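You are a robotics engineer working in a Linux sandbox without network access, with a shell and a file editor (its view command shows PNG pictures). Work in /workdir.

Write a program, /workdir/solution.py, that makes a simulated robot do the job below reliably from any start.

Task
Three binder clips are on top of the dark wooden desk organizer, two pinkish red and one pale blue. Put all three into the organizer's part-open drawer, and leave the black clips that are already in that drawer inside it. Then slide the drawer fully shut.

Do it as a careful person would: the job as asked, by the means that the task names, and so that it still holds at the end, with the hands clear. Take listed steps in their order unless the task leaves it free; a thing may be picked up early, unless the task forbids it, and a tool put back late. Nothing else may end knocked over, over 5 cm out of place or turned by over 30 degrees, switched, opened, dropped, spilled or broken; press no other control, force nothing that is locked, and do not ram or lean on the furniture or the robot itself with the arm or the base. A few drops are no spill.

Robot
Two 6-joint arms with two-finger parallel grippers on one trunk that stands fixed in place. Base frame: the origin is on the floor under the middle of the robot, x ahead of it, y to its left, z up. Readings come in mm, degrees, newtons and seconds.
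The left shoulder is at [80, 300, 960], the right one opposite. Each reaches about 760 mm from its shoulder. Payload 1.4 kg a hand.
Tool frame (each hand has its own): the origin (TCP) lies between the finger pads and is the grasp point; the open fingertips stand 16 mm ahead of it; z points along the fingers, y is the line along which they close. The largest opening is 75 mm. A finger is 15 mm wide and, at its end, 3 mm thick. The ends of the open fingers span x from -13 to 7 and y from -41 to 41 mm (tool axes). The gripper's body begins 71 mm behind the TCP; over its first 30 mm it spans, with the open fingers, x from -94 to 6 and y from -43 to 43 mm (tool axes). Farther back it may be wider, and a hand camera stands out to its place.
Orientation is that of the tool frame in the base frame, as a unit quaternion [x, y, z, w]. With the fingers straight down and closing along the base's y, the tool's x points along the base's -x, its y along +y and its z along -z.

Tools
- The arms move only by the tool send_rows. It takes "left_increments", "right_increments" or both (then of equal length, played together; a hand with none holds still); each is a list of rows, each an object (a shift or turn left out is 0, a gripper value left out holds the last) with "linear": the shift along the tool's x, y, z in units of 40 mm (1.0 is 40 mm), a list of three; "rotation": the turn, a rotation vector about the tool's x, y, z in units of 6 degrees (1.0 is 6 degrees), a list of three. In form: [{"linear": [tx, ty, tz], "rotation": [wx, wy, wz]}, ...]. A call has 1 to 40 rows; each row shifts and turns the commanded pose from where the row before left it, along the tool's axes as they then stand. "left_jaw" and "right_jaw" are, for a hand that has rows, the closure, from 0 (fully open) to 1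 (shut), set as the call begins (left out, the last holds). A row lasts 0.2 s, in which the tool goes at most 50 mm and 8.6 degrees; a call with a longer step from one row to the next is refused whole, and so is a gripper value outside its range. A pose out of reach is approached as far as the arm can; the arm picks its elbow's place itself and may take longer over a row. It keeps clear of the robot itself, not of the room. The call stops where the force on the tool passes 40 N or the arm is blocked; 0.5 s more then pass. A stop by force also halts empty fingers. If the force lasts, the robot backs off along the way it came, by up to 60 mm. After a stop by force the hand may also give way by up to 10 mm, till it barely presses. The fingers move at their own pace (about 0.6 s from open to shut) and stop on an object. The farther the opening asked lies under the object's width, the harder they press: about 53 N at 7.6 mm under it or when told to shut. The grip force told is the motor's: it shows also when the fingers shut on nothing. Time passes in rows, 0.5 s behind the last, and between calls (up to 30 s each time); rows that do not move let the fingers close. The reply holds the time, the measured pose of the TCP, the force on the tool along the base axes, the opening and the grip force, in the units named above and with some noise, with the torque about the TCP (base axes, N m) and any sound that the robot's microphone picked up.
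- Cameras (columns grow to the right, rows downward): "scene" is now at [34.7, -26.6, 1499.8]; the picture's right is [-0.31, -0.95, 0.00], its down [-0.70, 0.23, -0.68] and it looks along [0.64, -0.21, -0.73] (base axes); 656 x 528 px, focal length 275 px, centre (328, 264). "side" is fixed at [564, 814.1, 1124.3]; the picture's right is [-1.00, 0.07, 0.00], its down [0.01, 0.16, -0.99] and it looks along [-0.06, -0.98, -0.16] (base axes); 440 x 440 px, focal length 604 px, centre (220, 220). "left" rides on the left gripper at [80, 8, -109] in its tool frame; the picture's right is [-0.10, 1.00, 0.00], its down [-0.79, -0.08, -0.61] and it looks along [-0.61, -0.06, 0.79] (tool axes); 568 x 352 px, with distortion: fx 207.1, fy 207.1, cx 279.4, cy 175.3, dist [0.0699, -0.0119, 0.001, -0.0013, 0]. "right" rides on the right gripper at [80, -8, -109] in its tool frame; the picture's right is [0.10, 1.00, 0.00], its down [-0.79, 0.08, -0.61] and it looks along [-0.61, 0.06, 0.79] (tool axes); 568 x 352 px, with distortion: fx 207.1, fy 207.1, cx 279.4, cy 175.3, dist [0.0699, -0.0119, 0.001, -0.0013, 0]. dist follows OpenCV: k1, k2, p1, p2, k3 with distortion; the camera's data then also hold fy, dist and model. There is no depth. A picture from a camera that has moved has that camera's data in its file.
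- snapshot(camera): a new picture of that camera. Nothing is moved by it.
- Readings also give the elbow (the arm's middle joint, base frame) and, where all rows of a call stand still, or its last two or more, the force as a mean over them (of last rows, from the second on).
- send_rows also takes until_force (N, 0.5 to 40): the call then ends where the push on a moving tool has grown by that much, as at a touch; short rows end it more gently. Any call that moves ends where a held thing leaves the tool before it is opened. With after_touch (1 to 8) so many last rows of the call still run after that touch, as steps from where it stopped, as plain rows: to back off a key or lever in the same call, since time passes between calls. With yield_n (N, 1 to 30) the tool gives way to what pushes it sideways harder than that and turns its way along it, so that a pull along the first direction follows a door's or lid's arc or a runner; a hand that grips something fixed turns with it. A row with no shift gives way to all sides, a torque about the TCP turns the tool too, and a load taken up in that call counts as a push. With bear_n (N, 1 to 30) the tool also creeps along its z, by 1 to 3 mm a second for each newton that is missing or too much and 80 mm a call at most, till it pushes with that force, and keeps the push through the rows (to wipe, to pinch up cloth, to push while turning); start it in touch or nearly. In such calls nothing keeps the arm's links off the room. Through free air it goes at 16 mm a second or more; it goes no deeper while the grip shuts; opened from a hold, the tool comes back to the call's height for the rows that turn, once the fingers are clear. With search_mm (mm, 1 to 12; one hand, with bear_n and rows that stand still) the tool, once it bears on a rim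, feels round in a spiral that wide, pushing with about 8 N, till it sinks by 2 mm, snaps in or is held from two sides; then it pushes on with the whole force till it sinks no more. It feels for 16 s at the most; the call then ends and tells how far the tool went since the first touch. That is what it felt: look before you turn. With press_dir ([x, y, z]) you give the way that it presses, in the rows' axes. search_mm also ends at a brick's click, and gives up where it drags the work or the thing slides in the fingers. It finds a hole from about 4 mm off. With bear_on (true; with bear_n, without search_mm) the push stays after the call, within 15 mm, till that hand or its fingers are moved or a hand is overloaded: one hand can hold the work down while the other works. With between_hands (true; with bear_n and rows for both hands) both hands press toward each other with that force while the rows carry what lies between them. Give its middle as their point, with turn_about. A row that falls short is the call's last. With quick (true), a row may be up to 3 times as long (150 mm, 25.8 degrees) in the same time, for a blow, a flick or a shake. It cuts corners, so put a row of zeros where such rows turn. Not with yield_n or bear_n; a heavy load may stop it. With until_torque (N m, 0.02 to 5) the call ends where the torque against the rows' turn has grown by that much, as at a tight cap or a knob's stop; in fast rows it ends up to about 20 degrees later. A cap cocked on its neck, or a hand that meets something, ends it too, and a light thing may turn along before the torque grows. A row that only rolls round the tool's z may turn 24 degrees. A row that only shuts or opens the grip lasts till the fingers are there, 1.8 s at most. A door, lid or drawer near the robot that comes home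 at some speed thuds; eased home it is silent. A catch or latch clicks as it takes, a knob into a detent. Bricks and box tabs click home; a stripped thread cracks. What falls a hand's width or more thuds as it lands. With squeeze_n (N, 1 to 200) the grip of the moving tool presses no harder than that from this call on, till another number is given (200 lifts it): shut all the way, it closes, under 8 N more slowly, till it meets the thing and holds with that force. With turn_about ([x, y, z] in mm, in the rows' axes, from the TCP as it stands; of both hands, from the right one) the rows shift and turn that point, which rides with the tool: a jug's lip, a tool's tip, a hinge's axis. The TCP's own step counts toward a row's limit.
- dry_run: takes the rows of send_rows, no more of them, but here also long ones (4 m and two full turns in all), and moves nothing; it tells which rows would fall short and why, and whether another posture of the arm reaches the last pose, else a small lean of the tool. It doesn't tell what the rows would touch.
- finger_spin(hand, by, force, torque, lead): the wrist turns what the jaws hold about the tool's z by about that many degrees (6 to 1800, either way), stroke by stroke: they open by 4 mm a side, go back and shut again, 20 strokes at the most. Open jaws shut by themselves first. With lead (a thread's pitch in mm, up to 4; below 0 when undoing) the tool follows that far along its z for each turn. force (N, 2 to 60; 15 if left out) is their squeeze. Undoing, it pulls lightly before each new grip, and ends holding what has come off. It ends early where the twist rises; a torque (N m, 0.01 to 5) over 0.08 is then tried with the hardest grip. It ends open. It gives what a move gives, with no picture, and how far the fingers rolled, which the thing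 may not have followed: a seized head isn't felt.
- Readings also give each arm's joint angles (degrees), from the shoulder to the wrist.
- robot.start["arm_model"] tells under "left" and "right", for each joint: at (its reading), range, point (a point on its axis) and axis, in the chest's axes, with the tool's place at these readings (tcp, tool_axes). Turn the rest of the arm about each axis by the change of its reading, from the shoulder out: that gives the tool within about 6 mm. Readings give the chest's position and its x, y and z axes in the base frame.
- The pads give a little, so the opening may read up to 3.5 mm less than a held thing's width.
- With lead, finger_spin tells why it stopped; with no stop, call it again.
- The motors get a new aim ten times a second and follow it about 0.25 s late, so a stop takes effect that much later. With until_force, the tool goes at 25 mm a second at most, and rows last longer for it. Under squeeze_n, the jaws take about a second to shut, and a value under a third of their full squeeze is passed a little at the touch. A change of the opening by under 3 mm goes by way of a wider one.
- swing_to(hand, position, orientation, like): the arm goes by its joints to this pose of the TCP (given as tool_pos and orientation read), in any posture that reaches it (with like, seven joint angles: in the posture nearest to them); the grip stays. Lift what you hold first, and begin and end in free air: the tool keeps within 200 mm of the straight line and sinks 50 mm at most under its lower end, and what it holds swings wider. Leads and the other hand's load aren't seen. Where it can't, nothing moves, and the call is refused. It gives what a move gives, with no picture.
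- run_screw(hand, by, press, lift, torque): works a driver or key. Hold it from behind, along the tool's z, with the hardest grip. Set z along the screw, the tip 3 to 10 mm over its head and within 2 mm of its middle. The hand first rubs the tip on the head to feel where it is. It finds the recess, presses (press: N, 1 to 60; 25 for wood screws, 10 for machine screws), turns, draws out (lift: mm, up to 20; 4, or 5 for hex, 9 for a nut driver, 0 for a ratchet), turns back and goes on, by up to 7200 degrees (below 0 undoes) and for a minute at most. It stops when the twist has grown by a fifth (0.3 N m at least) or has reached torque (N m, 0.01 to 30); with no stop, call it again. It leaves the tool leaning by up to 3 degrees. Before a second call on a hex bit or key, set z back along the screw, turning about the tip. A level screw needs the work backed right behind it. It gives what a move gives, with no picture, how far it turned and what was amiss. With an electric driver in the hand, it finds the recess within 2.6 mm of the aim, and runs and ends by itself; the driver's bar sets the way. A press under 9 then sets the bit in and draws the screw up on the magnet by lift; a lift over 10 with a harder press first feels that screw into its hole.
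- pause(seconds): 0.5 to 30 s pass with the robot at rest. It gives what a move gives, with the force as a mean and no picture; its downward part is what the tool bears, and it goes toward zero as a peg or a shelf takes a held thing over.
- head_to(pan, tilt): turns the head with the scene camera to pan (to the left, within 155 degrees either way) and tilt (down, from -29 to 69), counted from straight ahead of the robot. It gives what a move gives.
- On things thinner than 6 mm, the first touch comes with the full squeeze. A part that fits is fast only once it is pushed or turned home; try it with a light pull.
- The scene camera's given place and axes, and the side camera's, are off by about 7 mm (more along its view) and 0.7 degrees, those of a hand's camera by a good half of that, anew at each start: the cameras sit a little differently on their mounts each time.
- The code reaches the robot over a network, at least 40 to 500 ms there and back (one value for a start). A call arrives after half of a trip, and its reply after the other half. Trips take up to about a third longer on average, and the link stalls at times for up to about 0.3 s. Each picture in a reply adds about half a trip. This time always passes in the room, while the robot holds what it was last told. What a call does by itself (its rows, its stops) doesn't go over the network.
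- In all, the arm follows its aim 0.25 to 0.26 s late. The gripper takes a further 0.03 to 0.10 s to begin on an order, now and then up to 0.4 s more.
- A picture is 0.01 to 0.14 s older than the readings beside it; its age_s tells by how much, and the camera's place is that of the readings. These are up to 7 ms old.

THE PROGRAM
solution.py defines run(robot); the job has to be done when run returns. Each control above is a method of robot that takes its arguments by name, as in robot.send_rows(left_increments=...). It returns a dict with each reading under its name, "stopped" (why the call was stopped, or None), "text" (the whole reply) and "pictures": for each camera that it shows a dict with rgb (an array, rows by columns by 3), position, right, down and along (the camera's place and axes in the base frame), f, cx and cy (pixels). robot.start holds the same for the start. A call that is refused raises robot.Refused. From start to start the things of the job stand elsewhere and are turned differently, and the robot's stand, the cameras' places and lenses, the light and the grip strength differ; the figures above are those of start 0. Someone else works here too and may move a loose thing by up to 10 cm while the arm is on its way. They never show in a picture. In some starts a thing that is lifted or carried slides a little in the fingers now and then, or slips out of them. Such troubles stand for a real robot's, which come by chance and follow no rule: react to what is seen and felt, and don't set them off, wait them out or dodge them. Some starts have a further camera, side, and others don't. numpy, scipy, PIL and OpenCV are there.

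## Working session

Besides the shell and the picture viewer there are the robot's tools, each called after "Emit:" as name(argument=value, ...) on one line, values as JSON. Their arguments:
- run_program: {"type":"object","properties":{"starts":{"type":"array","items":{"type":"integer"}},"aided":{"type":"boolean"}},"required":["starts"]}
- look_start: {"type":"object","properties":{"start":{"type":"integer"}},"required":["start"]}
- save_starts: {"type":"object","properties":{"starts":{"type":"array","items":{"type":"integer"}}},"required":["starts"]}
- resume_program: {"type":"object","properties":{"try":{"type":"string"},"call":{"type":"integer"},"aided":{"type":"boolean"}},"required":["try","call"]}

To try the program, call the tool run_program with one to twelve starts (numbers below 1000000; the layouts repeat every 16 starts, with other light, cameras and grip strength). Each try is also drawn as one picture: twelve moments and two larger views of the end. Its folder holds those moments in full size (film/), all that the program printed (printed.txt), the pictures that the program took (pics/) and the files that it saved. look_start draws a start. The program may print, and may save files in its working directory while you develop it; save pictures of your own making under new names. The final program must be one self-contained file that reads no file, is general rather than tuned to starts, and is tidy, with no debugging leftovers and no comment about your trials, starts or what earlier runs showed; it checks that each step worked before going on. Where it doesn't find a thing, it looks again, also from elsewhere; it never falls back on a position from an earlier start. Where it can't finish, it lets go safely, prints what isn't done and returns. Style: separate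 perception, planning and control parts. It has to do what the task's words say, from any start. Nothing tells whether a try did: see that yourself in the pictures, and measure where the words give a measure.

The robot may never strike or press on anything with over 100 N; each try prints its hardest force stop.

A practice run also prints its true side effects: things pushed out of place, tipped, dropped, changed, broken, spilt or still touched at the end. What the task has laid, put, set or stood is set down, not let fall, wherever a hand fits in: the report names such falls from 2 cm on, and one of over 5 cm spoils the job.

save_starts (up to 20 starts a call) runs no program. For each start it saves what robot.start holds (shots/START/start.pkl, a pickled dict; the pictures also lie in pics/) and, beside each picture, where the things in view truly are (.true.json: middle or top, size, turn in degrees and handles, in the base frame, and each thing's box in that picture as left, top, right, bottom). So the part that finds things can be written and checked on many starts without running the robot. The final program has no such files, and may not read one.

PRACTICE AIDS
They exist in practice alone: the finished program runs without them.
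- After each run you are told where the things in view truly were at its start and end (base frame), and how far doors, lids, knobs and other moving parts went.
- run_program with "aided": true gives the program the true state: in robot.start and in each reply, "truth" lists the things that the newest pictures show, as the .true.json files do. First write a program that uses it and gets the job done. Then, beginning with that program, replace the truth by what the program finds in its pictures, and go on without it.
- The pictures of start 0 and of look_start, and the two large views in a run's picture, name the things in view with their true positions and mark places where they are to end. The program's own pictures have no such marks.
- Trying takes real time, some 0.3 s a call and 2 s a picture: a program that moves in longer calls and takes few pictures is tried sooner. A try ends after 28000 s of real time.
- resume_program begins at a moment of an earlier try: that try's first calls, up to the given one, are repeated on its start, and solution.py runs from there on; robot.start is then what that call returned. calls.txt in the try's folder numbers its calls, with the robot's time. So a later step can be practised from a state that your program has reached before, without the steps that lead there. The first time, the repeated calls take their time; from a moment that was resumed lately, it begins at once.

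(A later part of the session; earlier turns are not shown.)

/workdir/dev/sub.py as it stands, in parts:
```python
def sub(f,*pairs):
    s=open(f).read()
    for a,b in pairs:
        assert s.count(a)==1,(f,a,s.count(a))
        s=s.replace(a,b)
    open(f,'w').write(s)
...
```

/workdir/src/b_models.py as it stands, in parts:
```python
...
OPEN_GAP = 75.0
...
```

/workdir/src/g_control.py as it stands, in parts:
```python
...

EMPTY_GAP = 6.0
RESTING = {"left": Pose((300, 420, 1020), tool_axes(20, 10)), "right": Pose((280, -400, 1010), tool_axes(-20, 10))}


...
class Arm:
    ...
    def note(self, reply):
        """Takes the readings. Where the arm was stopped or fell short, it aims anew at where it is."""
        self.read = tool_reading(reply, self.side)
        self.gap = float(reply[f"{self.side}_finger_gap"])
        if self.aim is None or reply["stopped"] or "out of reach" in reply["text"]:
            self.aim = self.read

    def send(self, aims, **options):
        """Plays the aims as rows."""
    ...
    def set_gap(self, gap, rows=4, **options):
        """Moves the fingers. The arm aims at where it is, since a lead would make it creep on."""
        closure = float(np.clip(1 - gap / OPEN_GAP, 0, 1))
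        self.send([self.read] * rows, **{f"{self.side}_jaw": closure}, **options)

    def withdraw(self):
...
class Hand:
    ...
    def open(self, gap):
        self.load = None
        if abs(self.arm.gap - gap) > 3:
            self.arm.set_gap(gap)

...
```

```bash
cd /workdir; python3 - <<'E'
exec(open('dev/sub.py').read())
sub('src/g_control.py',
('''        self.gap = float(reply[f"{self.side}_finger_gap"])
''','''        self.gap = float(reply[f"{self.side}_finger_gap"])
        self.squeeze = float(reply[f"{self.side}_grasp_force"])
'''),
('''        """Moves the fingers. The arm aims at where it is, since a lead would make it creep on."""
        closure = float(np.clip(1 - gap / OPEN_GAP, 0, 1))
        self.send([self.read] * rows, **{f"{self.side}_jaw": closure}, **options)
''','''        """Moves the fingers till they are there or press on something.

        The arm first aims at where it is, since a lead would make it creep on meanwhile.
        """
        self.send([self.read])
        closure = float(np.clip(1 - gap / OPEN_GAP, 0, 1))
        self.send([self.aim] * rows, **{f"{self.side}_jaw": closure}, **options)
        for _ in range(3):
            if abs(self.gap - gap) > 3 and self.squeeze < FIRM_SQUEEZE:
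                self.send([self.aim] * 4)
'''),
('''EMPTY_GAP = 6.0
''','''EMPTY_GAP = 6.0
FIRM_SQUEEZE = 15.0
'''))
E
sh mk.sh; cat src/f_planning.py
```

```text
# ======================================================================================
# Planning
# ======================================================================================

LEAST_SPARE, LEAST_CLEARANCE, AMPLE_CLEARANCE = 2.0, 2.0, 14.0
TILTS = steps(20, 65, 5)
RELEASE_PLAY = 12.0
RELAY_COST = 5.0


def clearance(poses, checks, thinning=1, ample=AMPLE_CLEARANCE):
    """For each of a row of poses, how near it comes to anything, up to an ample distance.

    Each check is a set of points that the pose carries and the solids that these must clear."""
    least = np.full(len(poses), ample)
    for points, solids in checks:
        world = poses(points[::thinning]).reshape(-1, 3)
        gaps = np.full(len(world), ample)
        for solid in solids:
            low, high = solid.corners.min(0) - solid.radius - ample, solid.corners.max(0) + solid.radius + ample
            near = np.flatnonzero(world[:, 2] < high[2])
            for axis in (0, 1):
                near = near[(world[near, axis] > low[axis]) & (world[near, axis] < high[axis])]
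            gaps[near] = np.minimum(gaps[near], solid.gap(world[near]))
        least = np.minimum(least, gaps.reshape(len(poses), -1).min(1))
    return least


def tightness(gaps):
    """The cost of passing things so closely."""
    return ((AMPLE_CLEARANCE - gaps) / 6) ** 2 + (np.maximum(6 - gaps, 0) / 1.5) ** 2


def refined(bounds, exact, batch):
    """Exact costs of the candidates whose lower bounds leave them a chance, and inf for the others."""
    totals, order = np.full(len(bounds), np.inf), np.argsort(bounds)
    for first in range(0, len(order), batch):
        chosen = order[first:first + batch]
        chosen = chosen[bounds[chosen] < totals.min() + 0.5]
        if not len(chosen):
            break
        totals[chosen] = exact(chosen)
    return totals


def heading_of(direction):
    return np.degrees(np.arctan2(direction[..., 1], direction[..., 0]))


def backed(pose, height, back=0.3):
    """The pose raised by the height and drawn back toward the wrist by a share of that."""
    return pose.shifted(height * (UP - back * unit((pose.R[..., 2] - pose.R[..., 0]) * [1, 1, 0])))


def as_held(tool, clip):
    """The clip in the tool's frame once the closing fingers have squared and centred it."""
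    held = tool.inverse() @ clip.pose
    axis = held.R[:, np.abs(held.R[1]).argmax()]
    held = Pose(R=turn(np.degrees(np.cross(axis * np.sign(axis[1]), (0, 1, 0))))) @ held
    return Thing(clip.kind, held.shifted(held((0, 0, clip.kind.size[2] / 2)) * [0, -1, 0]))


def holds(clip):
    """The ways to hold a clip: its axis along which the fingers close, its width there, the height
    on it that they pinch, the place along the tool's z that they pinch it with, and a cost."""
    if clip.pose.R[2, 2] > 0.9:
        return [(1, 19.0, 30, 5, 0.0), (1, 19.0, 32, 10, 0.8), (0, 16.0, 34, 10, 0.8)]
    ways = [(0, clip.kind.size[0], 7, 9, 0.0), (1, 19.0, 30, 9, 0.3), (2, 35.5, 18, 9, 0.7)]
    return [way for way in ways if abs(clip.pose.R[2, way[0]]) < 0.5]


def squarely_held(kind, gap):
    """Whether fingers that stopped at the gap have a clip by its handles or by two faces, not by a corner."""
    length, width, height = kind.size
    return gap < width + 2 or min(abs(gap - length), abs(gap - height)) < 3.5


@dataclass
class Grasp:
    hold: tuple
    tool: Pose
    gap: float
    width: float
    cost: float


@dataclass
class Transfer:
    """One hand's way of taking a clip and setting it down on one of the spots."""
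    side: str
    clip: Thing
    grasp: Grasp
    spots: np.ndarray
    setting: Pose
    cost: float


class Planner:
    """Finds poses and routes for one hand that it can reach and that keep it clear of things."""

    def __init__(self, scene, calibration, camera):
        self.scene, self.calibration, self.camera = scene, calibration, camera
        self.linkage = calibration.linkage
        self.shoulder = self.linkage.root.p
        self.failed_grasps = []

    def spare(self, poses):
        return self.linkage.spare(self.calibration.reading(poses, rounds=1))

    def strain(self, poses):
        """The cost of working near the arm's limits at the poses and just above them."""
        spare = np.minimum(self.spare(poses), self.spare(backed(poses, 40)))
        costs = (np.maximum(40 - spare, 0) / 22) ** 2 + (np.maximum(14 - spare, 0) / 4) ** 2
        return np.where(spare < LEAST_SPARE, np.inf, costs)

    def within_reach(self, pose):
        """The pose, drawn toward the shoulder as far as need be."""
        poses = Pose(pose.p + steps(0, 250, 5)[:, None] * unit((self.shoulder - pose.p) * [1, 1, 0]), [pose.R] * 51)
        return poses[int(np.minimum(self.spare(poses), 25).argmax())]

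    def checks(self, gap, solids, load=None, level=-np.inf):
        """What the hand must clear, and what its load must clear above the level that it rests on."""
        checks = [(hand_points(gap, self.camera), solids)]
        if load is not None:
            walls = [solid for solid in solids if solid.corners[:, 2].max() + solid.radius > level + 1]
            checks.append((load.pose(load.kind.hull_points()), walls))
        return checks

    def cheapest(self, poses, costs, checks):
        """The costs of the poses with strain and tightness added; inf for those that have no chance."""
        def exact(chosen):
            totals = costs[chosen] + self.strain(poses[chosen])
            fit = np.isfinite(totals)
            if fit.any():
                gaps = clearance(poses[chosen[fit]], checks)
                totals[fit] += np.where(gaps < LEAST_CLEARANCE, np.inf, tightness(gaps))
            return totals

        gaps = clearance(poses, checks, thinning=15)
        return refined(np.where(gaps < LEAST_CLEARANCE, np.inf, costs + tightness(gaps)), exact, 250)

    def grasps(self, clip, solids, near=None):
        """The best grasp for each way of holding the clip, best first; near is a tool pose to keep to."""
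        found = []
        for hold in holds(clip):
            axis, width, height, depth, extra = hold
            closing = clip.pose.R[:, axis]
            side, askew, tilt = grid((-90, 90), steps(-30, 30, 5), steps(20, 65, 2.5)).T
            axes = tool_axes(heading_of(closing) + side + askew, tilt)
            poses = Pose(clip.pose((0, 0, height)) - axes @ ((depth - 19) / 3, 0, depth), axes)
            gap = min(OPEN_GAP, clip.kind.size[axis] + 28)
            poses = poses.shifted(np.maximum(clip.level + 4 - poses(finger_tips(gap))[..., 2].min(1), 0)[:, None] * UP)
            costs = extra + (askew / 13) ** 2 + ((tilt - 33) / 20) ** 2
            costs += 2 * sum(tool.way_to(poses) < 100 for tool in self.failed_grasps)
            if near is not None:
                costs += np.minimum(near.way_to(poses) / 60, 3)
            costs = self.cheapest(poses, costs, self.checks(gap, solids) + self.checks(width, solids))
            if np.isfinite(costs.min()):
                found.append(Grasp(hold, poses[costs.argmin()], gap, width, costs.min()))
        return sorted(found, key=lambda grasp: grasp.cost)

    def settings(self, load, gap, spots, solids, preference):
        """Tool poses that set the load down on the spots, best first, with their costs.

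        The preference gives a cost for each of a row of tool poses."""
        headings = 3 * round(heading_of(spots.mean(0) - self.shoulder) / 3) + steps(-45, 45, 9)
        heading, tilt, spot, fall = grid(headings, TILTS, np.arange(len(spots)), (3, 7, 11)).T
        turned = Pose(np.zeros((len(tilt), 3)), tool_axes(heading, tilt))
        clips = turned @ load.pose
        corners = np.vstack([load.kind.corners, load.kind.wires.reshape(-1, 3)])
        foot = np.c_[clips(corners.mean(0)[None])[:, 0, :2], clips(corners)[..., 2].min(1)]
        poses = turned.shifted(spots[spot.astype(int)] - foot + fall[:, None] * UP)
        aslant = np.degrees(np.arccos(np.abs(clips.R[:, 2]).max(1).clip(0, 1)))
        poses, costs = poses[aslant < 28], ((aslant / 20) ** 2 + (fall - 3) ** 2 / 12)[aslant < 28]
        if len(costs):
            costs = self.cheapest(poses, costs + preference(poses), self.checks(gap, solids, load, spots[0, 2]))
        order = np.argsort(costs)[:np.isfinite(costs).sum()]
        return poses[order], costs[order]

    def push(self):
        """The pose at which the shut fingers have just shut the drawer, from beside its knob."""
        heading, tilt, aside, height = grid(steps(-20, 20, 10), steps(50, 70, 5), (-40, -30, 30, 40), (-46, -52)).T
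        turned = Pose(np.zeros((len(tilt), 3)), tool_axes(heading, tilt))
        tips = turned(finger_tips(0))
        foremost = tips[np.arange(len(tips)), tips[..., 0].argmax(1)]
        poses = turned.shifted(np.c_[0 * aside + FRONT_X, DRAWER_Y + aside, height] - foremost)
        starts = poses.shifted((-self.scene.opening - 25, 0, 0))
        costs = (heading / 15) ** 2 + ((tilt - 60) / 15) ** 2 + self.strain(starts)
        solids = [solid for solid in self.scene.furniture(0) if solid.part == "body"] + OUT_OF_BOUNDS
        costs = self.cheapest(poses, costs, self.checks(0, solids))
        if not np.isfinite(costs.min()):
            raise Trouble("the drawer's front is out of reach")
        return poses[costs.argmin()]


class Router:
    """Finds a hand's way: up from its start, across by its joints, and down to its goal."""

    HEIGHTS, BACKS = steps(0, 150, 7.5), np.array([0, 0.15, 0.3, 0.45, 0.65, 0.9])
    STOPS = np.array([0, 2, 4, 6, 8, 10, 12, 15, 20])
    DETOURS = np.array([(-80, 0, 0), (-40, 0, 0), (30, 0, 0), (60, 0, 0), (-40, 0, 50)])
    # Places above the corner where the top and the open drawer meet.
    GATES = np.array([(-78, 20, 60), (-78, 0, 85), (-90, -15, 85), (-100, 0, 60), (-60, -10, 100)])

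    def __init__(self, planner, checks, laden):
        self.planner, self.checks, self.laden = planner, checks, laden
        self.calibration, self.linkage = planner.calibration, planner.linkage

    def toll(self, poses, thinning=1):
        """The cost of a mm of way at each pose. A load is kept low and over surfaces that would catch it."""
        toll = 0.004 + tightness(clearance(poses, self.checks, thinning)) / 30
        if self.laden:
            toll += 0.1 * ~self.planner.scene.sheltered(poses.p) + 0.0003 * np.maximum(poses.p[:, 2] - 30, 0)
        return toll

    def climbs(self, pose):
        """For each stop height the cheapest climb from the pose (a row of poses), and its cost."""
        back, height = grid(self.BACKS, self.HEIGHTS).T
        poses = backed(Pose.row([pose] * len(back)), height[:, None], back[:, None])
        tolls = np.where(self.planner.spare(poses) < 0, np.inf, self.toll(poses) * self.HEIGHTS[1] * np.hypot(1, back))
        costs = np.where(height > 0, tolls, 0).reshape(len(self.BACKS), -1).cumsum(1)[:, self.STOPS]
        firsts = costs.argmin(0) * len(self.HEIGHTS)
        return [poses[first:first + stop + 1] for first, stop in zip(firsts, self.STOPS)], costs.min(0)

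    def climb(self, pose, height):
        """The cheapest climb from the pose by the height, or as far as the arm reaches."""
        paths, costs = self.climbs(pose)
        return paths[np.flatnonzero(np.isfinite(costs) & (self.HEIGHTS[self.STOPS] <= height))[-1]]

    def joints(self, poses):
        return self.linkage.joints(self.calibration.reading(poses, rounds=3))

    def sweep(self, knots, count):
        """Poses along the moves through each set of three knots (joint angles), count for each half."""
        shares = np.arange(count)[:, None] / count
        joints = np.concatenate([knots[:, k, None] * (1 - shares) + knots[:, k + 1, None] * shares for k in (0, 1)]
                                + [knots[:, 2:]], 1)
        return self.calibration.true(self.linkage.pose(joints.reshape(-1, 6)))

    def sweep_costs(self, knots, count, thinning):
        poses = self.sweep(knots, count)
        lengths = np.r_[poses[:-1].way_to(poses[1:]), 0].reshape(len(knots), -1)[:, :-1]
        tolls = self.toll(poses, thinning).reshape(len(knots), -1)
        return (lengths * (tolls[:, 1:] + tolls[:, :-1]) / 2).sum(1)

    def vias(self, tops, ends):
        """Rows of poses that may be passed between the tops and the ends."""
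        twists = tops.twist_to(ends)
        for detour in self.DETOURS:
            yield tops.nudged(twists / 2).shifted(detour)
        for gate in self.GATES if self.laden else []:
            before, after = (np.linalg.norm(poses.p - gate, axis=1, keepdims=True) for poses in (tops, ends))
            yield Pose(gate + 0 * tops.p, tops.nudged(twists * before / (before + after)).R)

    def route(self, start, goal, short):
        """The way as a dense row of poses; it ends on the descent, so much higher than the goal."""
        (ups, up_costs), (downs, down_costs) = self.climbs(start), self.climbs(goal)
        last = int(min(short, self.HEIGHTS[self.STOPS[np.isfinite(down_costs)].max()]) / self.HEIGHTS[1])
        down_costs[self.STOPS < last] = np.inf
        up, down = grid(np.flatnonzero(np.isfinite(up_costs)), np.flatnonzero(np.isfinite(down_costs))).astype(int).T
        tops, ends = Pose.row([ups[k][-1] for k in up]), Pose.row([downs[k][-1] for k in down])
        first, final = self.joints(tops), self.joints(ends)
        knots, costs = [np.stack([first, (first + final) / 2, final], 1)], [up_costs[up] + down_costs[down]]
        for vias in self.vias(tops, ends) if start.way_to(goal) > 120 else []:
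            knots.append(np.stack([first, self.joints(vias), final], 1))
            costs.append(np.where(self.planner.spare(vias) < 6, np.inf, costs[0] + 0.2))
        knots, costs = np.concatenate(knots), np.concatenate(costs)
        best = refined(costs + self.sweep_costs(knots, 5, 9),
                       lambda chosen: costs[chosen] + self.sweep_costs(knots[chosen], 14, 1), 12).argmin()
        climb, descent = ups[up[best % len(up)]], downs[down[best % len(up)]]
        path = Pose.row([climb, self.sweep(knots[best][None], 60), descent[last:][::-1]])
        ends = clearance(Pose.row([start, goal]), self.checks)
        if clearance(path, self.checks).min() < min(ends.min(), LEAST_CLEARANCE) - 3:
            raise Trouble("there is no free way for the hand")
        return path

    def paced(self, path):
        """The path thinned to one pose a row, with shorter steps where there is little room and at its end."""
        path = Pose.row([path[0], path])
        along = np.r_[0, np.cumsum(path[:-1].way_to(path[1:]))]
        strides = np.interp(clearance(path, self.checks, 2, ample=35.0), (4, 14, 35), (6, 13, 30))
        strides = (strides + 0.3 * np.abs(along - along[:, None])).min(1)
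        stops = [along[-1]]
        while stops[-1] > 0:
            stops.append(stops[-1] - min(np.interp(stops[-1], along, strides), 1 + 0.45 * (along[-1] - stops[-1])))
        places = np.interp(stops[-2::-1] or stops, along, np.arange(len(path)))
        before = np.minimum(places.astype(int), len(path) - 2)
        return path[before].nudged((places - before)[:, None] * path[before].twist_to(path[before + 1]))


def ways_to_drawer(side, planner, clip, solids):
    """The hand's transfers of the clip straight into the drawer, whose far end it uses first."""
    spots = planner.scene.drawer_spots()
    far_end = DRAWER_Y - DRAWER_HALF
    for grasp in planner.grasps(clip, solids):
        poses, costs = planner.settings(as_held(grasp.tool, clip), grasp.width + RELEASE_PLAY, spots, solids,
                                        lambda tools: (tools.p[:, 1] - far_end) / 200)
        if len(costs):
            yield Transfer(side, clip, grasp, spots, poses[0], grasp.cost + costs[0])


def ways_to_other_hand(side, planner, taker, clip, solids):
    """The hand's transfers of the clip to a place on the top from which the taker can fetch it."""
    spots = grid(steps(-65, -20, 15), steps(0, 90, 15), [0])
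    for grasp in planner.grasps(clip, solids):
        load = as_held(grasp.tool, clip)

        def handiness(tools):
            askew = wrap(heading_of(tools.R[..., 1]) - heading_of(tools.p - taker.shoulder), 90)
            return np.linalg.norm((tools.p - taker.shoulder)[:, :2], axis=1) / 25 + (askew / 20) ** 2

        poses, costs = planner.settings(load, grasp.width + RELEASE_PLAY, spots, solids, handiness)
        for tool, cost in list(zip(poses, costs - handiness(poses)))[:40:8]:
            for onward in taker.grasps(at_rest(tool, load, 0), solids)[:1]:
                yield Transfer(side, clip, grasp, spots, tool, grasp.cost + cost + onward.cost + RELAY_COST)


def at_rest(tool, load, level):
    """The load as it comes to rest on the level when the tool lets go of it."""
    pose = tool @ load.pose
    upmost = pose.R[:, np.abs(pose.R[2]).argmax()]
    rested = Thing(load.kind, Pose(pose.p, turn(np.degrees(np.cross(upmost * np.sign(upmost[2]), UP))) @ pose.R))
    return replace(rested, pose=rested.pose.shifted((level - rested.level) * UP))


def choose_transfer(scene, planners, clips):
    """The best transfer for the clip that is easiest to grasp among those that have one."""
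    def ease(clip):
        return min([grasp.cost for planner in planners.values()
                    for grasp in planner.grasps(clip, scene.obstacles(clip))], default=np.inf)

    for clip in sorted(clips, key=ease):
        solids = scene.obstacles(clip)
        ways = [way for side, planner in planners.items() for way in ways_to_drawer(side, planner, clip, solids)]
        if min([way.cost for way in ways], default=np.inf) > RELAY_COST + 1:
            ways += ways_to_other_hand("left", planners["left"], planners["right"], clip, solids)
        if ways:
            return min(ways, key=lambda way: way.cost)
    raise Trouble("no hand has a way to move the clips that are left")
```

Emit:
run_program(starts=[233,230,231,232,234,235,236,237,238,239,240,243])

```text
start 233: the program ran to its end; ended at 342 s after 89 calls; force stops 0; side effects: none; picture: runs/018_start233/film.png
truly, at the start (base frame, mm): binder clip middle [718.0, 168.0, 858.0], turned -109.0 degrees; clip drawer top [568.0, -171.0, 766.0], turned -92.0 degrees; binder clip middle [705.0, 80.0, 858.0], turned -49.0 degrees; binder clip middle [623.0, 13.0, 858.0], turned 121.0 degrees; clip drawer middle [539.0, -170.0, 782.0], slid to 80.0 (shut 0.0, open 110.0); glasses case lid middle [607.0, -127.0, 870.0], turned to -0.0 degrees (shut 0.0, open 100.0); binder clip middle [563.0, -81.0, 784.0], turned -90.0 degrees; glasses case middle [607.0, -127.0, 850.0], turned -88.0 degrees; binder clip middle [560.0, -201.0, 784.0], turned -10.0 degrees; binder clip middle [582.0, -141.0, 784.0], turned -50.0 degrees; stamp drawer middle [627.0, 128.0, 782.0], slid to 0.0 (shut 0.0, open 110.0); binder clip middle [579.0, -261.0, 784.0], turned 30.0 degrees
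truly, at the end (base frame, mm): binder clip middle [623.0, -124.0, 784.0], turned -98.0 degrees; clip drawer top [648.0, -173.0, 766.0], turned -92.0 degrees; binder clip middle [614.0, -68.0, 784.0], turned 7.0 degrees; binder clip middle [610.0, -262.0, 784.0], turned 89.0 degrees; clip drawer middle [619.0, -172.0, 782.0], slid to 0.0 (shut 0.0, open 110.0); staple remover middle [641.0, -457.0, 800.0], turned -160.0 degrees
truly, parts that move: clip drawer slides from 0 (shut) to 110 (open) mm: 80 at the start, -0 to 81.7 on the way, 0 at the end; glasses case lid turns from 0 (shut) to 100 (open) degrees: -0 at the start, -0 to -0 on the way, -0 at the end; stamp drawer slides from 0 (shut) to 110 (open) mm: 0 at the start, 0 to 0 on the way, 0 at the end; berry box wall-side flap turns from -88 (shut) to 175 (open) degrees: 22 at the start, 22 to 22 on the way, 22 at the end; writing board slides from 0 (shut) to 300 (open) mm: 0 at the start, 0 to 0 on the way, 0 at the end
Done: the three clips are in the drawer and it is shut.

start 230: the program ran to its end; ended at 392 s after 102 calls; force stops 0; side effects: none; picture: runs/018_start230/film.png
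truly, at the start (base frame, mm): binder clip middle [657.0, 305.0, 858.0], turned -172.0 degrees; clip drawer top [568.0, -121.0, 766.0], turned -92.0 degrees; binder clip middle [614.0, 51.0, 858.0], turned 155.0 degrees; binder clip middle [708.0, 123.0, 858.0], turned 175.0 degrees; clip drawer middle [539.0, -120.0, 782.0], slid to 80.0 (shut 0.0, open 110.0); binder clip middle [579.0, -211.0, 784.0], turned 30.0 degrees; binder clip middle [560.0, -151.0, 784.0], turned -10.0 degrees; staple remover middle [641.0, -407.0, 800.0], turned -160.0 degrees; binder clip middle [582.0, -91.0, 784.0], turned -50.0 degrees; composition book middle [665.0, -375.0, 770.0], turned -91.0 degrees; spiral notebook middle [660.0, -392.0, 756.0], turned -88.0 degrees; glasses case lid middle [607.0, -77.0, 870.0], turned to -0.0 degrees (shut 0.0, open 100.0); glasses case middle [607.0, -77.0, 850.0], turned -88.0 degrees; binder clip middle [563.0, -31.0, 784.0], turned -90.0 degrees; pen middle [731.0, -358.0, 849.0], turned -107.0 degrees; pencil middle [736.0, -325.0, 853.0], turned -83.0 degrees
truly, at the end (base frame, mm): binder clip middle [624.0, -113.0, 784.0], turned 164.0 degrees; binder clip middle [617.0, -71.0, 784.0], turned 172.0 degrees; binder clip middle [621.0, -192.0, 784.0], turned -178.0 degrees; clip drawer middle [619.0, -122.0, 782.0], slid to 0.0 (shut 0.0, open 110.0); staple remover middle [641.0, -407.0, 800.0], turned -160.0 degrees
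truly, parts that move: clip drawer slides from 0 (shut) to 110 (open) mm: 80 at the start, -0 to 80.6 on the way, 0 at the end; glasses case lid turns from 0 (shut) to 100 (open) degrees: -0 at the start, -0 to -0 on the way, -0 at the end; stamp drawer slides from 0 (shut) to 110 (open) mm: 0 at the start, 0 to 0 on the way, 0 at the end; writing board slides from 0 (shut) to 300 (open) mm: 0 at the start, 0 to 0 on the way, 0 at the end; berry box wall-side flap turns from -88 (shut) to 175 (open) degrees: 22 at the start, 22 to 22 on the way, 22 at the end; berry box rear flap turns from -88 (shut) to 175 (open) degrees: -0 at the start, -0 to -0 on the way, -0 at the end
Done: the three clips are in the drawer and it is shut.

start 231: the program ran to its end; ended at 598 s after 147 calls; force stops 0; side effects: none; picture: runs/018_start231/film.png
truly, at the start (base frame, mm): binder clip middle [693.0, 62.0, 858.0], turned 107.0 degrees; clip drawer top [568.0, -221.0, 766.0], turned -92.0 degrees; binder clip middle [582.0, 160.0, 858.0], turned 108.0 degrees; binder clip middle [612.0, 19.0, 858.0], turned -155.0 degrees; clip drawer middle [539.0, -220.0, 782.0], slid to 80.0 (shut 0.0, open 110.0); glasses case lid middle [607.0, -177.0, 870.0], turned to -0.0 degrees (shut 0.0, open 100.0); glasses case middle [607.0, -177.0, 850.0], turned -88.0 degrees; binder clip middle [563.0, -131.0, 784.0], turned -90.0 degrees; binder clip middle [560.0, -251.0, 784.0], turned -10.0 degrees; binder clip middle [582.0, -191.0, 784.0], turned -50.0 degrees; binder clip middle [579.0, -311.0, 784.0], turned 30.0 degrees; desk organizer middle [655.0, -73.0, 798.0], turned -92.0 degrees
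truly, at the end (base frame, mm): binder clip middle [616.0, -167.0, 784.0], turned -2.0 degrees; binder clip middle [616.0, -209.0, 784.0], turned -4.0 degrees; binder clip middle [608.0, -291.0, 784.0], turned 179.0 degrees; clip drawer middle [619.0, -222.0, 782.0], slid to 0.0 (shut 0.0, open 110.0); glasses case lid middle [607.0, -177.0, 870.0], turned to -0.0 degrees (shut 0.0, open 100.0); glasses case middle [607.0, -177.0, 850.0], turned -88.0 degrees; staple remover middle [641.0, -507.0, 800.0], turned -160.0 degrees
truly, parts that move: clip drawer slides from 0 (shut) to 110 (open) mm: 80 at the start, -0 to 80 on the way, 0 at the end; glasses case lid turns from 0 (shut) to 100 (open) degrees: -0 at the start, -0 to -0 on the way, -0 at the end; stamp drawer slides from 0 (shut) to 110 (open) mm: 0 at the start, 0 to 0 on the way, 0 at the end; berry box wall-side flap turns from -88 (shut) to 175 (open) degrees: 22 at the start, 22 to 22 on the way, 22 at the end; writing board slides from 0 (shut) to 300 (open) mm: 0 at the start, 0 to 0 on the way, 0 at the end
Trying again: the right arm was stopped: stopped in row 1 (right hand): the held thing left the tool; the commanded pose is now the measured one.
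Trying again: a clip is no longer where it was seen.
Done: the three clips are in the drawer and it is shut.

start 232: the program ran to its end; ended at 346 s after 84 calls; force stops 0; side effects: none; picture: runs/018_start232/film.png
truly, at the start (base frame, mm): binder clip middle [626.0, 115.0, 858.0], turned 26.0 degrees; clip drawer top [568.0, -221.0, 766.0], turned -92.0 degrees; binder clip middle [667.0, 21.0, 858.0], turned -74.0 degrees; binder clip middle [585.0, 34.0, 858.0], turned -85.0 degrees; clip drawer middle [539.0, -220.0, 782.0], slid to 80.0 (shut 0.0, open 110.0); glasses case lid middle [607.0, -177.0, 870.0], turned to -0.0 degrees (shut 0.0, open 100.0); glasses case middle [607.0, -177.0, 850.0], turned -88.0 degrees; binder clip middle [560.0, -251.0, 784.0], turned -10.0 degrees; binder clip middle [563.0, -131.0, 784.0], turned -90.0 degrees; binder clip middle [582.0, -191.0, 784.0], turned -50.0 degrees; binder clip middle [579.0, -311.0, 784.0], turned 30.0 degrees; desk organizer middle [655.0, -73.0, 798.0], turned -92.0 degrees
truly, at the end (base frame, mm): binder clip middle [619.0, -288.0, 784.0], turned -3.0 degrees; binder clip middle [610.0, -326.0, 784.0], turned -110.0 degrees; binder clip middle [618.0, -193.0, 784.0], turned -90.0 degrees; clip drawer middle [619.0, -222.0, 782.0], slid to 0.0 (shut 0.0, open 110.0); glasses case lid middle [607.0, -177.0, 870.0], turned to -0.0 degrees (shut 0.0, open 100.0); glasses case middle [607.0, -177.0, 850.0], turned -88.0 degrees; staple remover middle [641.0, -507.0, 800.0], turned -160.0 degrees
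truly, parts that move: clip drawer slides from 0 (shut) to 110 (open) mm: 80 at the start, -0 to 80 on the way, 0 at the end; glasses case lid turns from 0 (shut) to 100 (open) degrees: -0 at the start, -0 to -0 on the way, -0 at the end; stamp drawer slides from 0 (shut) to 110 (open) mm: 0 at the start, 0 to 0 on the way, 0 at the end; writing board slides from 0 (shut) to 300 (open) mm: 0 at the start, 0 to 0 on the way, 0 at the end
Done: the three clips are in the drawer and it is shut.

start 234: the program ran to its end; ended at 483 s after 130 calls; force stops 0; side effects: none; picture: runs/018_start234/film.png
truly, at the start (base frame, mm): binder clip middle [718.0, 227.0, 858.0], turned -158.0 degrees; clip drawer top [568.0, -171.0, 766.0], turned -92.0 degrees; binder clip middle [648.0, 231.0, 858.0], turned 178.0 degrees; binder clip middle [695.0, 84.0, 858.0], turned -28.0 degrees; clip drawer middle [539.0, -170.0, 782.0], slid to 80.0 (shut 0.0, open 110.0); glasses case lid middle [607.0, -127.0, 870.0], turned to -0.0 degrees (shut 0.0, open 100.0); binder clip middle [563.0, -81.0, 784.0], turned -90.0 degrees; glasses case middle [607.0, -127.0, 850.0], turned -88.0 degrees; binder clip middle [560.0, -201.0, 784.0], turned -10.0 degrees; binder clip middle [582.0, -141.0, 784.0], turned -50.0 degrees; binder clip middle [579.0, -261.0, 784.0], turned 30.0 degrees
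truly, at the end (base frame, mm): binder clip middle [607.0, -158.0, 784.0], turned 85.0 degrees; binder clip middle [630.0, -116.0, 784.0], turned 178.0 degrees; binder clip middle [611.0, -242.0, 784.0], turned -2.0 degrees; clip drawer middle [619.0, -172.0, 782.0], slid to 0.0 (shut 0.0, open 110.0); staple remover middle [641.0, -457.0, 800.0], turned -160.0 degrees; glasses case lid middle [607.0, -127.0, 870.0], turned to -0.0 degrees (shut 0.0, open 100.0)
truly, parts that move: clip drawer slides from 0 (shut) to 110 (open) mm: 80 at the start, -0 to 80 on the way, 0 at the end; glasses case lid turns from 0 (shut) to 100 (open) degrees: -0 at the start, -0 to -0 on the way, -0 at the end; stamp drawer slides from 0 (shut) to 110 (open) mm: 0 at the start, 0 to 0 on the way, 0 at the end; berry box wall-side flap turns from -88 (shut) to 175 (open) degrees: 22 at the start, 22 to 22 on the way, 22 at the end; writing board slides from 0 (shut) to 300 (open) mm: 0 at the start, 0 to 0 on the way, 0 at the end; berry box rear flap turns from -88 (shut) to 175 (open) degrees: -0 at the start, -0 to -0 on the way, -0 at the end
Done: the three clips are in the drawer and it is shut.

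start 235: the program ran to its end; ended at 379 s after 97 calls; force stops 0; side effects: none; picture: runs/018_start235/film.png
truly, at the start (base frame, mm): binder clip middle [708.0, 230.0, 858.0], turned 92.0 degrees; clip drawer top [568.0, -121.0, 766.0], turned -92.0 degrees; binder clip middle [667.0, 281.0, 858.0], turned -95.0 degrees; binder clip middle [672.0, 124.0, 858.0], turned -47.0 degrees; clip drawer middle [539.0, -120.0, 782.0], slid to 80.0 (shut 0.0, open 110.0); binder clip middle [579.0, -211.0, 784.0], turned 30.0 degrees; binder clip middle [560.0, -151.0, 784.0], turned -10.0 degrees; staple remover middle [641.0, -407.0, 800.0], turned -160.0 degrees; binder clip middle [582.0, -91.0, 784.0], turned -50.0 degrees; composition book middle [665.0, -375.0, 770.0], turned -91.0 degrees; glasses case lid middle [607.0, -77.0, 870.0], turned to -0.0 degrees (shut 0.0, open 100.0); spiral notebook middle [660.0, -392.0, 756.0], turned -88.0 degrees; glasses case middle [607.0, -77.0, 850.0], turned -88.0 degrees; binder clip middle [563.0, -31.0, 784.0], turned -90.0 degrees; pen middle [731.0, -358.0, 849.0], turned -107.0 degrees; pencil middle [736.0, -325.0, 853.0], turned -83.0 degrees
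truly, at the end (base frame, mm): binder clip middle [601.0, -23.0, 784.0], turned 85.0 degrees; clip drawer top [648.0, -123.0, 766.0], turned -91.0 degrees; binder clip middle [618.0, -108.0, 784.0], turned -95.0 degrees; binder clip middle [623.0, -72.0, 784.0], turned -4.0 degrees; clip drawer middle [619.0, -122.0, 782.0], slid to 0.0 (shut 0.0, open 110.0); staple remover middle [641.0, -407.0, 800.0], turned -160.0 degrees
truly, parts that move: clip drawer slides from 0 (shut) to 110 (open) mm: 80 at the start, -0 to 80 on the way, 0 at the end; glasses case lid turns from 0 (shut) to 100 (open) degrees: -0 at the start, -0 to -0 on the way, -0 at the end; stamp drawer slides from 0 (shut) to 110 (open) mm: 0 at the start, 0 to 0 on the way, 0 at the end; berry box wall-side flap turns from -88 (shut) to 175 (open) degrees: 22 at the start, 22 to 22 on the way, 22 at the end; berry box rear flap turns from -88 (shut) to 175 (open) degrees: -0 at the start, -0 to -0 on the way, -0 at the end; writing board slides from 0 (shut) to 300 (open) mm: 0 at the start, 0 to 0 on the way, 0 at the end
Trying again: a clip is not where it was seen.
Done: the three clips are in the drawer and it is shut.

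start 236: the program ran to its end; ended at 390 s after 89 calls; force stops 0; side effects: none; picture: runs/018_start236/film.png
truly, at the start (base frame, mm): binder clip middle [578.0, 182.0, 858.0], turned -102.0 degrees; clip drawer top [568.0, -171.0, 766.0], turned -92.0 degrees; binder clip middle [615.0, 74.0, 858.0], turned 77.0 degrees; binder clip middle [608.0, 7.0, 858.0], turned -50.0 degrees; clip drawer middle [539.0, -170.0, 782.0], slid to 80.0 (shut 0.0, open 110.0); glasses case lid middle [607.0, -127.0, 870.0], turned to -0.0 degrees (shut 0.0, open 100.0); binder clip middle [560.0, -201.0, 784.0], turned -10.0 degrees; glasses case middle [607.0, -127.0, 850.0], turned -88.0 degrees; binder clip middle [563.0, -81.0, 784.0], turned -90.0 degrees; binder clip middle [582.0, -141.0, 784.0], turned -50.0 degrees; binder clip middle [579.0, -261.0, 784.0], turned 30.0 degrees
truly, at the end (base frame, mm): binder clip middle [623.0, -126.0, 784.0], turned -106.0 degrees; binder clip middle [609.0, -72.0, 784.0], turned 83.0 degrees; binder clip middle [610.0, -262.0, 784.0], turned -91.0 degrees; clip drawer middle [619.0, -172.0, 782.0], slid to 0.0 (shut 0.0, open 110.0); staple remover middle [641.0, -457.0, 800.0], turned -160.0 degrees; glasses case lid middle [607.0, -127.0, 870.0], turned to -0.0 degrees (shut 0.0, open 100.0)
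truly, parts that move: clip drawer slides from 0 (shut) to 110 (open) mm: 80 at the start, -0 to 80 on the way, 0 at the end; glasses case lid turns from 0 (shut) to 100 (open) degrees: -0 at the start, -0 to -0 on the way, -0 at the end; stamp drawer slides from 0 (shut) to 110 (open) mm: 0 at the start, 0 to 0 on the way, 0 at the end; writing board slides from 0 (shut) to 300 (open) mm: 0 at the start, 0 to 0 on the way, 0 at the end
Done: the three clips are in the drawer and it is shut.

start 237: the program ran to its end; ended at 357 s after 87 calls; force stops 0; side effects: none; picture: runs/018_start237/film.png
truly, at the start (base frame, mm): binder clip middle [692.0, 118.0, 858.0], turned -163.0 degrees; clip drawer top [568.0, -171.0, 766.0], turned -92.0 degrees; binder clip middle [591.0, 107.0, 858.0], turned -147.0 degrees; binder clip middle [665.0, 56.0, 858.0], turned 2.0 degrees; clip drawer middle [539.0, -170.0, 782.0], slid to 80.0 (shut 0.0, open 110.0); glasses case lid middle [607.0, -127.0, 870.0], turned to -0.0 degrees (shut 0.0, open 100.0); binder clip middle [560.0, -201.0, 784.0], turned -10.0 degrees; glasses case middle [607.0, -127.0, 850.0], turned -88.0 degrees; binder clip middle [563.0, -81.0, 784.0], turned -90.0 degrees; binder clip middle [582.0, -141.0, 784.0], turned -50.0 degrees; binder clip middle [579.0, -261.0, 784.0], turned 30.0 degrees; stamp drawer middle [627.0, 128.0, 782.0], slid to 0.0 (shut 0.0, open 110.0)
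truly, at the end (base frame, mm): binder clip middle [617.0, -115.0, 784.0], turned 162.0 degrees; clip drawer top [648.0, -173.0, 766.0], turned -92.0 degrees; binder clip middle [611.0, -253.0, 784.0], turned 168.0 degrees; binder clip middle [614.0, -160.0, 784.0], turned -1.0 degrees; clip drawer middle [619.0, -172.0, 782.0], slid to 0.0 (shut 0.0, open 110.0); staple remover middle [641.0, -457.0, 800.0], turned -160.0 degrees; glasses case lid middle [607.0, -127.0, 870.0], turned to -0.0 degrees (shut 0.0, open 100.0)
truly, parts that move: clip drawer slides from 0 (shut) to 110 (open) mm: 80 at the start, -0 to 80.2 on the way, 0 at the end; glasses case lid turns from 0 (shut) to 100 (open) degrees: -0 at the start, -0 to -0 on the way, -0 at the end; stamp drawer slides from 0 (shut) to 110 (open) mm: 0 at the start, 0 to 0 on the way, 0 at the end; writing board slides from 0 (shut) to 300 (open) mm: 0 at the start, 0 to 0 on the way, 0 at the end
Done: the three clips are in the drawer and it is shut.

start 238: the program ran to its end; ended at 380 s after 88 calls; force stops 0; side effects: none; picture: runs/018_start238/film.png
truly, at the start (base frame, mm): binder clip middle [659.0, 269.0, 858.0], turned 80.0 degrees; clip drawer top [618.0, -121.0, 766.0], turned -92.0 degrees; binder clip middle [635.0, 180.0, 858.0], turned -107.0 degrees; binder clip middle [651.0, 70.0, 858.0], turned -2.0 degrees; clip drawer middle [589.0, -120.0, 782.0], slid to 80.0 (shut 0.0, open 110.0); glasses case lid middle [657.0, -77.0, 870.0], turned to -0.0 degrees (shut 0.0, open 100.0); binder clip middle [610.0, -151.0, 784.0], turned -10.0 degrees; binder clip middle [613.0, -31.0, 784.0], turned -90.0 degrees; glasses case middle [657.0, -77.0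, 850.0], turned -88.0 degrees
truly, at the end (base frame, mm): binder clip middle [661.0, -22.0, 784.0], turned 89.0 degrees; clip drawer top [698.0, -123.0, 766.0], turned -92.0 degrees; binder clip middle [677.0, -73.0, 784.0], turned -112.0 degrees; binder clip middle [674.0, -191.0, 784.0], turned -5.0 degrees; clip drawer middle [669.0, -122.0, 782.0], slid to 0.0 (shut 0.0, open 110.0)
truly, parts that move: clip drawer slides from 0 (shut) to 110 (open) mm: 80 at the start, -0 to 80 on the way, 0 at the end; glasses case lid turns from 0 (shut) to 100 (open) degrees: -0 at the start, -0 to -0 on the way, -0 at the end; stamp drawer slides from 0 (shut) to 110 (open) mm: 0 at the start, 0 to 0 on the way, 0 at the end; writing board slides from 0 (shut) to 300 (open) mm: 0 at the start, 0 to 0 on the way, 0 at the end; berry box wall-side flap turns from -88 (shut) to 175 (open) degrees: 22 at the start, 22 to 22 on the way, 22 at the end
Done: the three clips are in the drawer and it is shut.

start 239: the program ran to its end; ended at 347 s after 90 calls; force stops 0; side effects: none; picture: runs/018_start239/film.png
truly, at the start (base frame, mm): binder clip middle [716.0, 254.0, 858.0], turned 35.0 degrees; clip drawer top [568.0, -121.0, 766.0], turned -92.0 degrees; binder clip middle [590.0, 62.0, 858.0], turned 99.0 degrees; binder clip middle [687.0, 159.0, 858.0], turned 109.0 degrees; clip drawer middle [539.0, -120.0, 782.0], slid to 80.0 (shut 0.0, open 110.0); binder clip middle [579.0, -211.0, 784.0], turned 30.0 degrees; binder clip middle [560.0, -151.0, 784.0], turned -10.0 degrees; staple remover middle [641.0, -407.0, 800.0], turned -160.0 degrees; binder clip middle [582.0, -91.0, 784.0], turned -50.0 degrees; composition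 book middle [665.0, -375.0, 770.0], turned -91.0 degrees; spiral notebook middle [660.0, -392.0, 756.0], turned -88.0 degrees; glasses case lid middle [607.0, -77.0, 870.0], turned to -0.0 degrees (shut 0.0, open 100.0); glasses case middle [607.0, -77.0, 850.0], turned -88.0 degrees; binder clip middle [563.0, -31.0, 784.0], turned -90.0 degrees; pen middle [731.0, -358.0, 849.0], turned -107.0 degrees; pencil middle [736.0, -325.0, 853.0], turned -83.0 degrees
truly, at the end (base frame, mm): binder clip middle [603.0, -23.0, 784.0], turned 83.0 degrees; clip drawer top [648.0, -123.0, 766.0], turned -91.0 degrees; binder clip middle [608.0, -220.0, 784.0], turned 92.0 degrees; binder clip middle [623.0, -74.0, 784.0], turned 83.0 degrees; clip drawer middle [619.0, -122.0, 782.0], slid to 0.0 (shut 0.0, open 110.0); staple remover middle [641.0, -407.0, 800.0], turned -160.0 degrees
truly, parts that move: clip drawer slides from 0 (shut) to 110 (open) mm: 80 at the start, -0 to 80 on the way, 0 at the end; glasses case lid turns from 0 (shut) to 100 (open) degrees: -0 at the start, -0 to -0 on the way, -0 at the end; stamp drawer slides from 0 (shut) to 110 (open) mm: 0 at the start, 0 to 0 on the way, 0 at the end; writing board slides from 0 (shut) to 300 (open) mm: 0 at the start, 0 to 0 on the way, 0 at the end; berry box wall-side flap turns from -88 (shut) to 175 (open) degrees: 22 at the start, 22 to 22 on the way, 22 at the end
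Done: the three clips are in the drawer and it is shut.

start 240: the program ran to its end; ended at 373 s after 92 calls; force stops 0; side effects: none; picture: runs/018_start240/film.png
truly, at the start (base frame, mm): binder clip middle [618.0, 109.0, 858.0], turned -2.0 degrees; clip drawer top [568.0, -171.0, 766.0], turned -92.0 degrees; binder clip middle [673.0, 59.0, 858.0], turned -47.0 degrees; binder clip middle [587.0, 21.0, 858.0], turned -131.0 degrees; clip drawer middle [539.0, -170.0, 782.0], slid to 80.0 (shut 0.0, open 110.0); glasses case lid middle [607.0, -127.0, 870.0], turned to -0.0 degrees (shut 0.0, open 100.0); glasses case middle [607.0, -127.0, 850.0], turned -88.0 degrees; binder clip middle [560.0, -201.0, 784.0], turned -10.0 degrees; binder clip middle [563.0, -81.0, 784.0], turned -90.0 degrees; binder clip middle [582.0, -141.0, 784.0], turned -50.0 degrees; binder clip middle [579.0, -261.0, 784.0], turned 30.0 degrees; stamp drawer middle [627.0, 128.0, 782.0], slid to 0.0 (shut 0.0, open 110.0)
truly, at the end (base frame, mm): binder clip middle [528.0, -237.0, 784.0], turned -11.0 degrees; clip drawer top [568.0, -171.0, 766.0], turned -92.0 degrees; binder clip middle [673.0, 59.0, 858.0], turned -47.0 degrees; binder clip middle [534.0, -155.0, 784.0], turned 175.0 degrees; clip drawer middle [539.0, -170.0, 782.0], slid to 80.0 (shut 0.0, open 110.0); binder clip middle [579.0, -261.0, 784.0], turned 30.0 degrees; binder clip middle [560.0, -201.0, 784.0], turned -10.0 degrees; staple remover middle [641.0, -457.0, 800.0], turned -160.0 degrees
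truly, parts that move: clip drawer slides from 0 (shut) to 110 (open) mm: 80 at the start, 80 to 80 on the way, 80 at the end; glasses case lid turns from 0 (shut) to 100 (open) degrees: -0 at the start, -0 to -0 on the way, -0 at the end; stamp drawer slides from 0 (shut) to 110 (open) mm: 0 at the start, 0 to 0 on the way, 0 at the end; writing board slides from 0 (shut) to 300 (open) mm: 0 at the start, 0 to 0 on the way, 0 at the end; berry box wall-side flap turns from -88 (shut) to 175 (open) degrees: 22 at the start, 22 to 22 on the way, 22 at the end
Trying again: a clip is not where it was seen.
Trying again: a clip is not where it was seen.
Trying again: a clip is not where it was seen.
Trying again: a clip is not where it was seen.
Trying again: no hand has a way to move the clips that are left.
Trying again: no hand has a way to move the clips that are left.
Trying again: no hand has a way to move the clips that are left.
Trying again: no hand has a way to move the clips that are left.
Trying again: no hand has a way to move the clips that are left.
Not done, as no hand has a way to move the clips that are left: 2 of the 3 clips are in the drawer, and it is not shut.

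start 243: the program ran to its end; ended at 368 s after 92 calls; force stops 0; side effects: none; picture: runs/018_start243/film.png
truly, at the start (base frame, mm): binder clip middle [713.0, 90.0, 858.0], turned -141.0 degrees; clip drawer top [568.0, -171.0, 766.0], turned -92.0 degrees; binder clip middle [633.0, 17.0, 858.0], turned 9.0 degrees; binder clip middle [640.0, 85.0, 858.0], turned -166.0 degrees; clip drawer middle [539.0, -170.0, 782.0], slid to 80.0 (shut 0.0, open 110.0); glasses case lid middle [607.0, -127.0, 870.0], turned to -0.0 degrees (shut 0.0, open 100.0); binder clip middle [560.0, -201.0, 784.0], turned -10.0 degrees; glasses case middle [607.0, -127.0, 850.0], turned -88.0 degrees; binder clip middle [563.0, -81.0, 784.0], turned -90.0 degrees; binder clip middle [582.0, -141.0, 784.0], turned -50.0 degrees; binder clip middle [579.0, -261.0, 784.0], turned 30.0 degrees
truly, at the end (base frame, mm): binder clip middle [600.0, -70.0, 784.0], turned -97.0 degrees; clip drawer top [648.0, -173.0, 766.0], turned -92.0 degrees; binder clip middle [619.0, -157.0, 784.0], turned 0.0 degrees; binder clip middle [623.0, -242.0, 784.0], turned 177.0 degrees; clip drawer middle [619.0, -172.0, 782.0], slid to 0.0 (shut 0.0, open 110.0); staple remover middle [641.0, -457.0, 800.0], turned -160.0 degrees; glasses case lid middle [607.0, -127.0, 870.0], turned to -0.0 degrees (shut 0.0, open 100.0)
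truly, parts that move: clip drawer slides from 0 (shut) to 110 (open) mm: 80 at the start, -0 to 80 on the way, 0 at the end; glasses case lid turns from 0 (shut) to 100 (open) degrees: -0 at the start, -0 to -0 on the way, -0 at the end; stamp drawer slides from 0 (shut) to 110 (open) mm: 0 at the start, 0 to 0 on the way, 0 at the end; writing board slides from 0 (shut) to 300 (open) mm: 0 at the start, 0 to 0 on the way, 0 at the end
Done: the three clips are in the drawer and it is shut.
```

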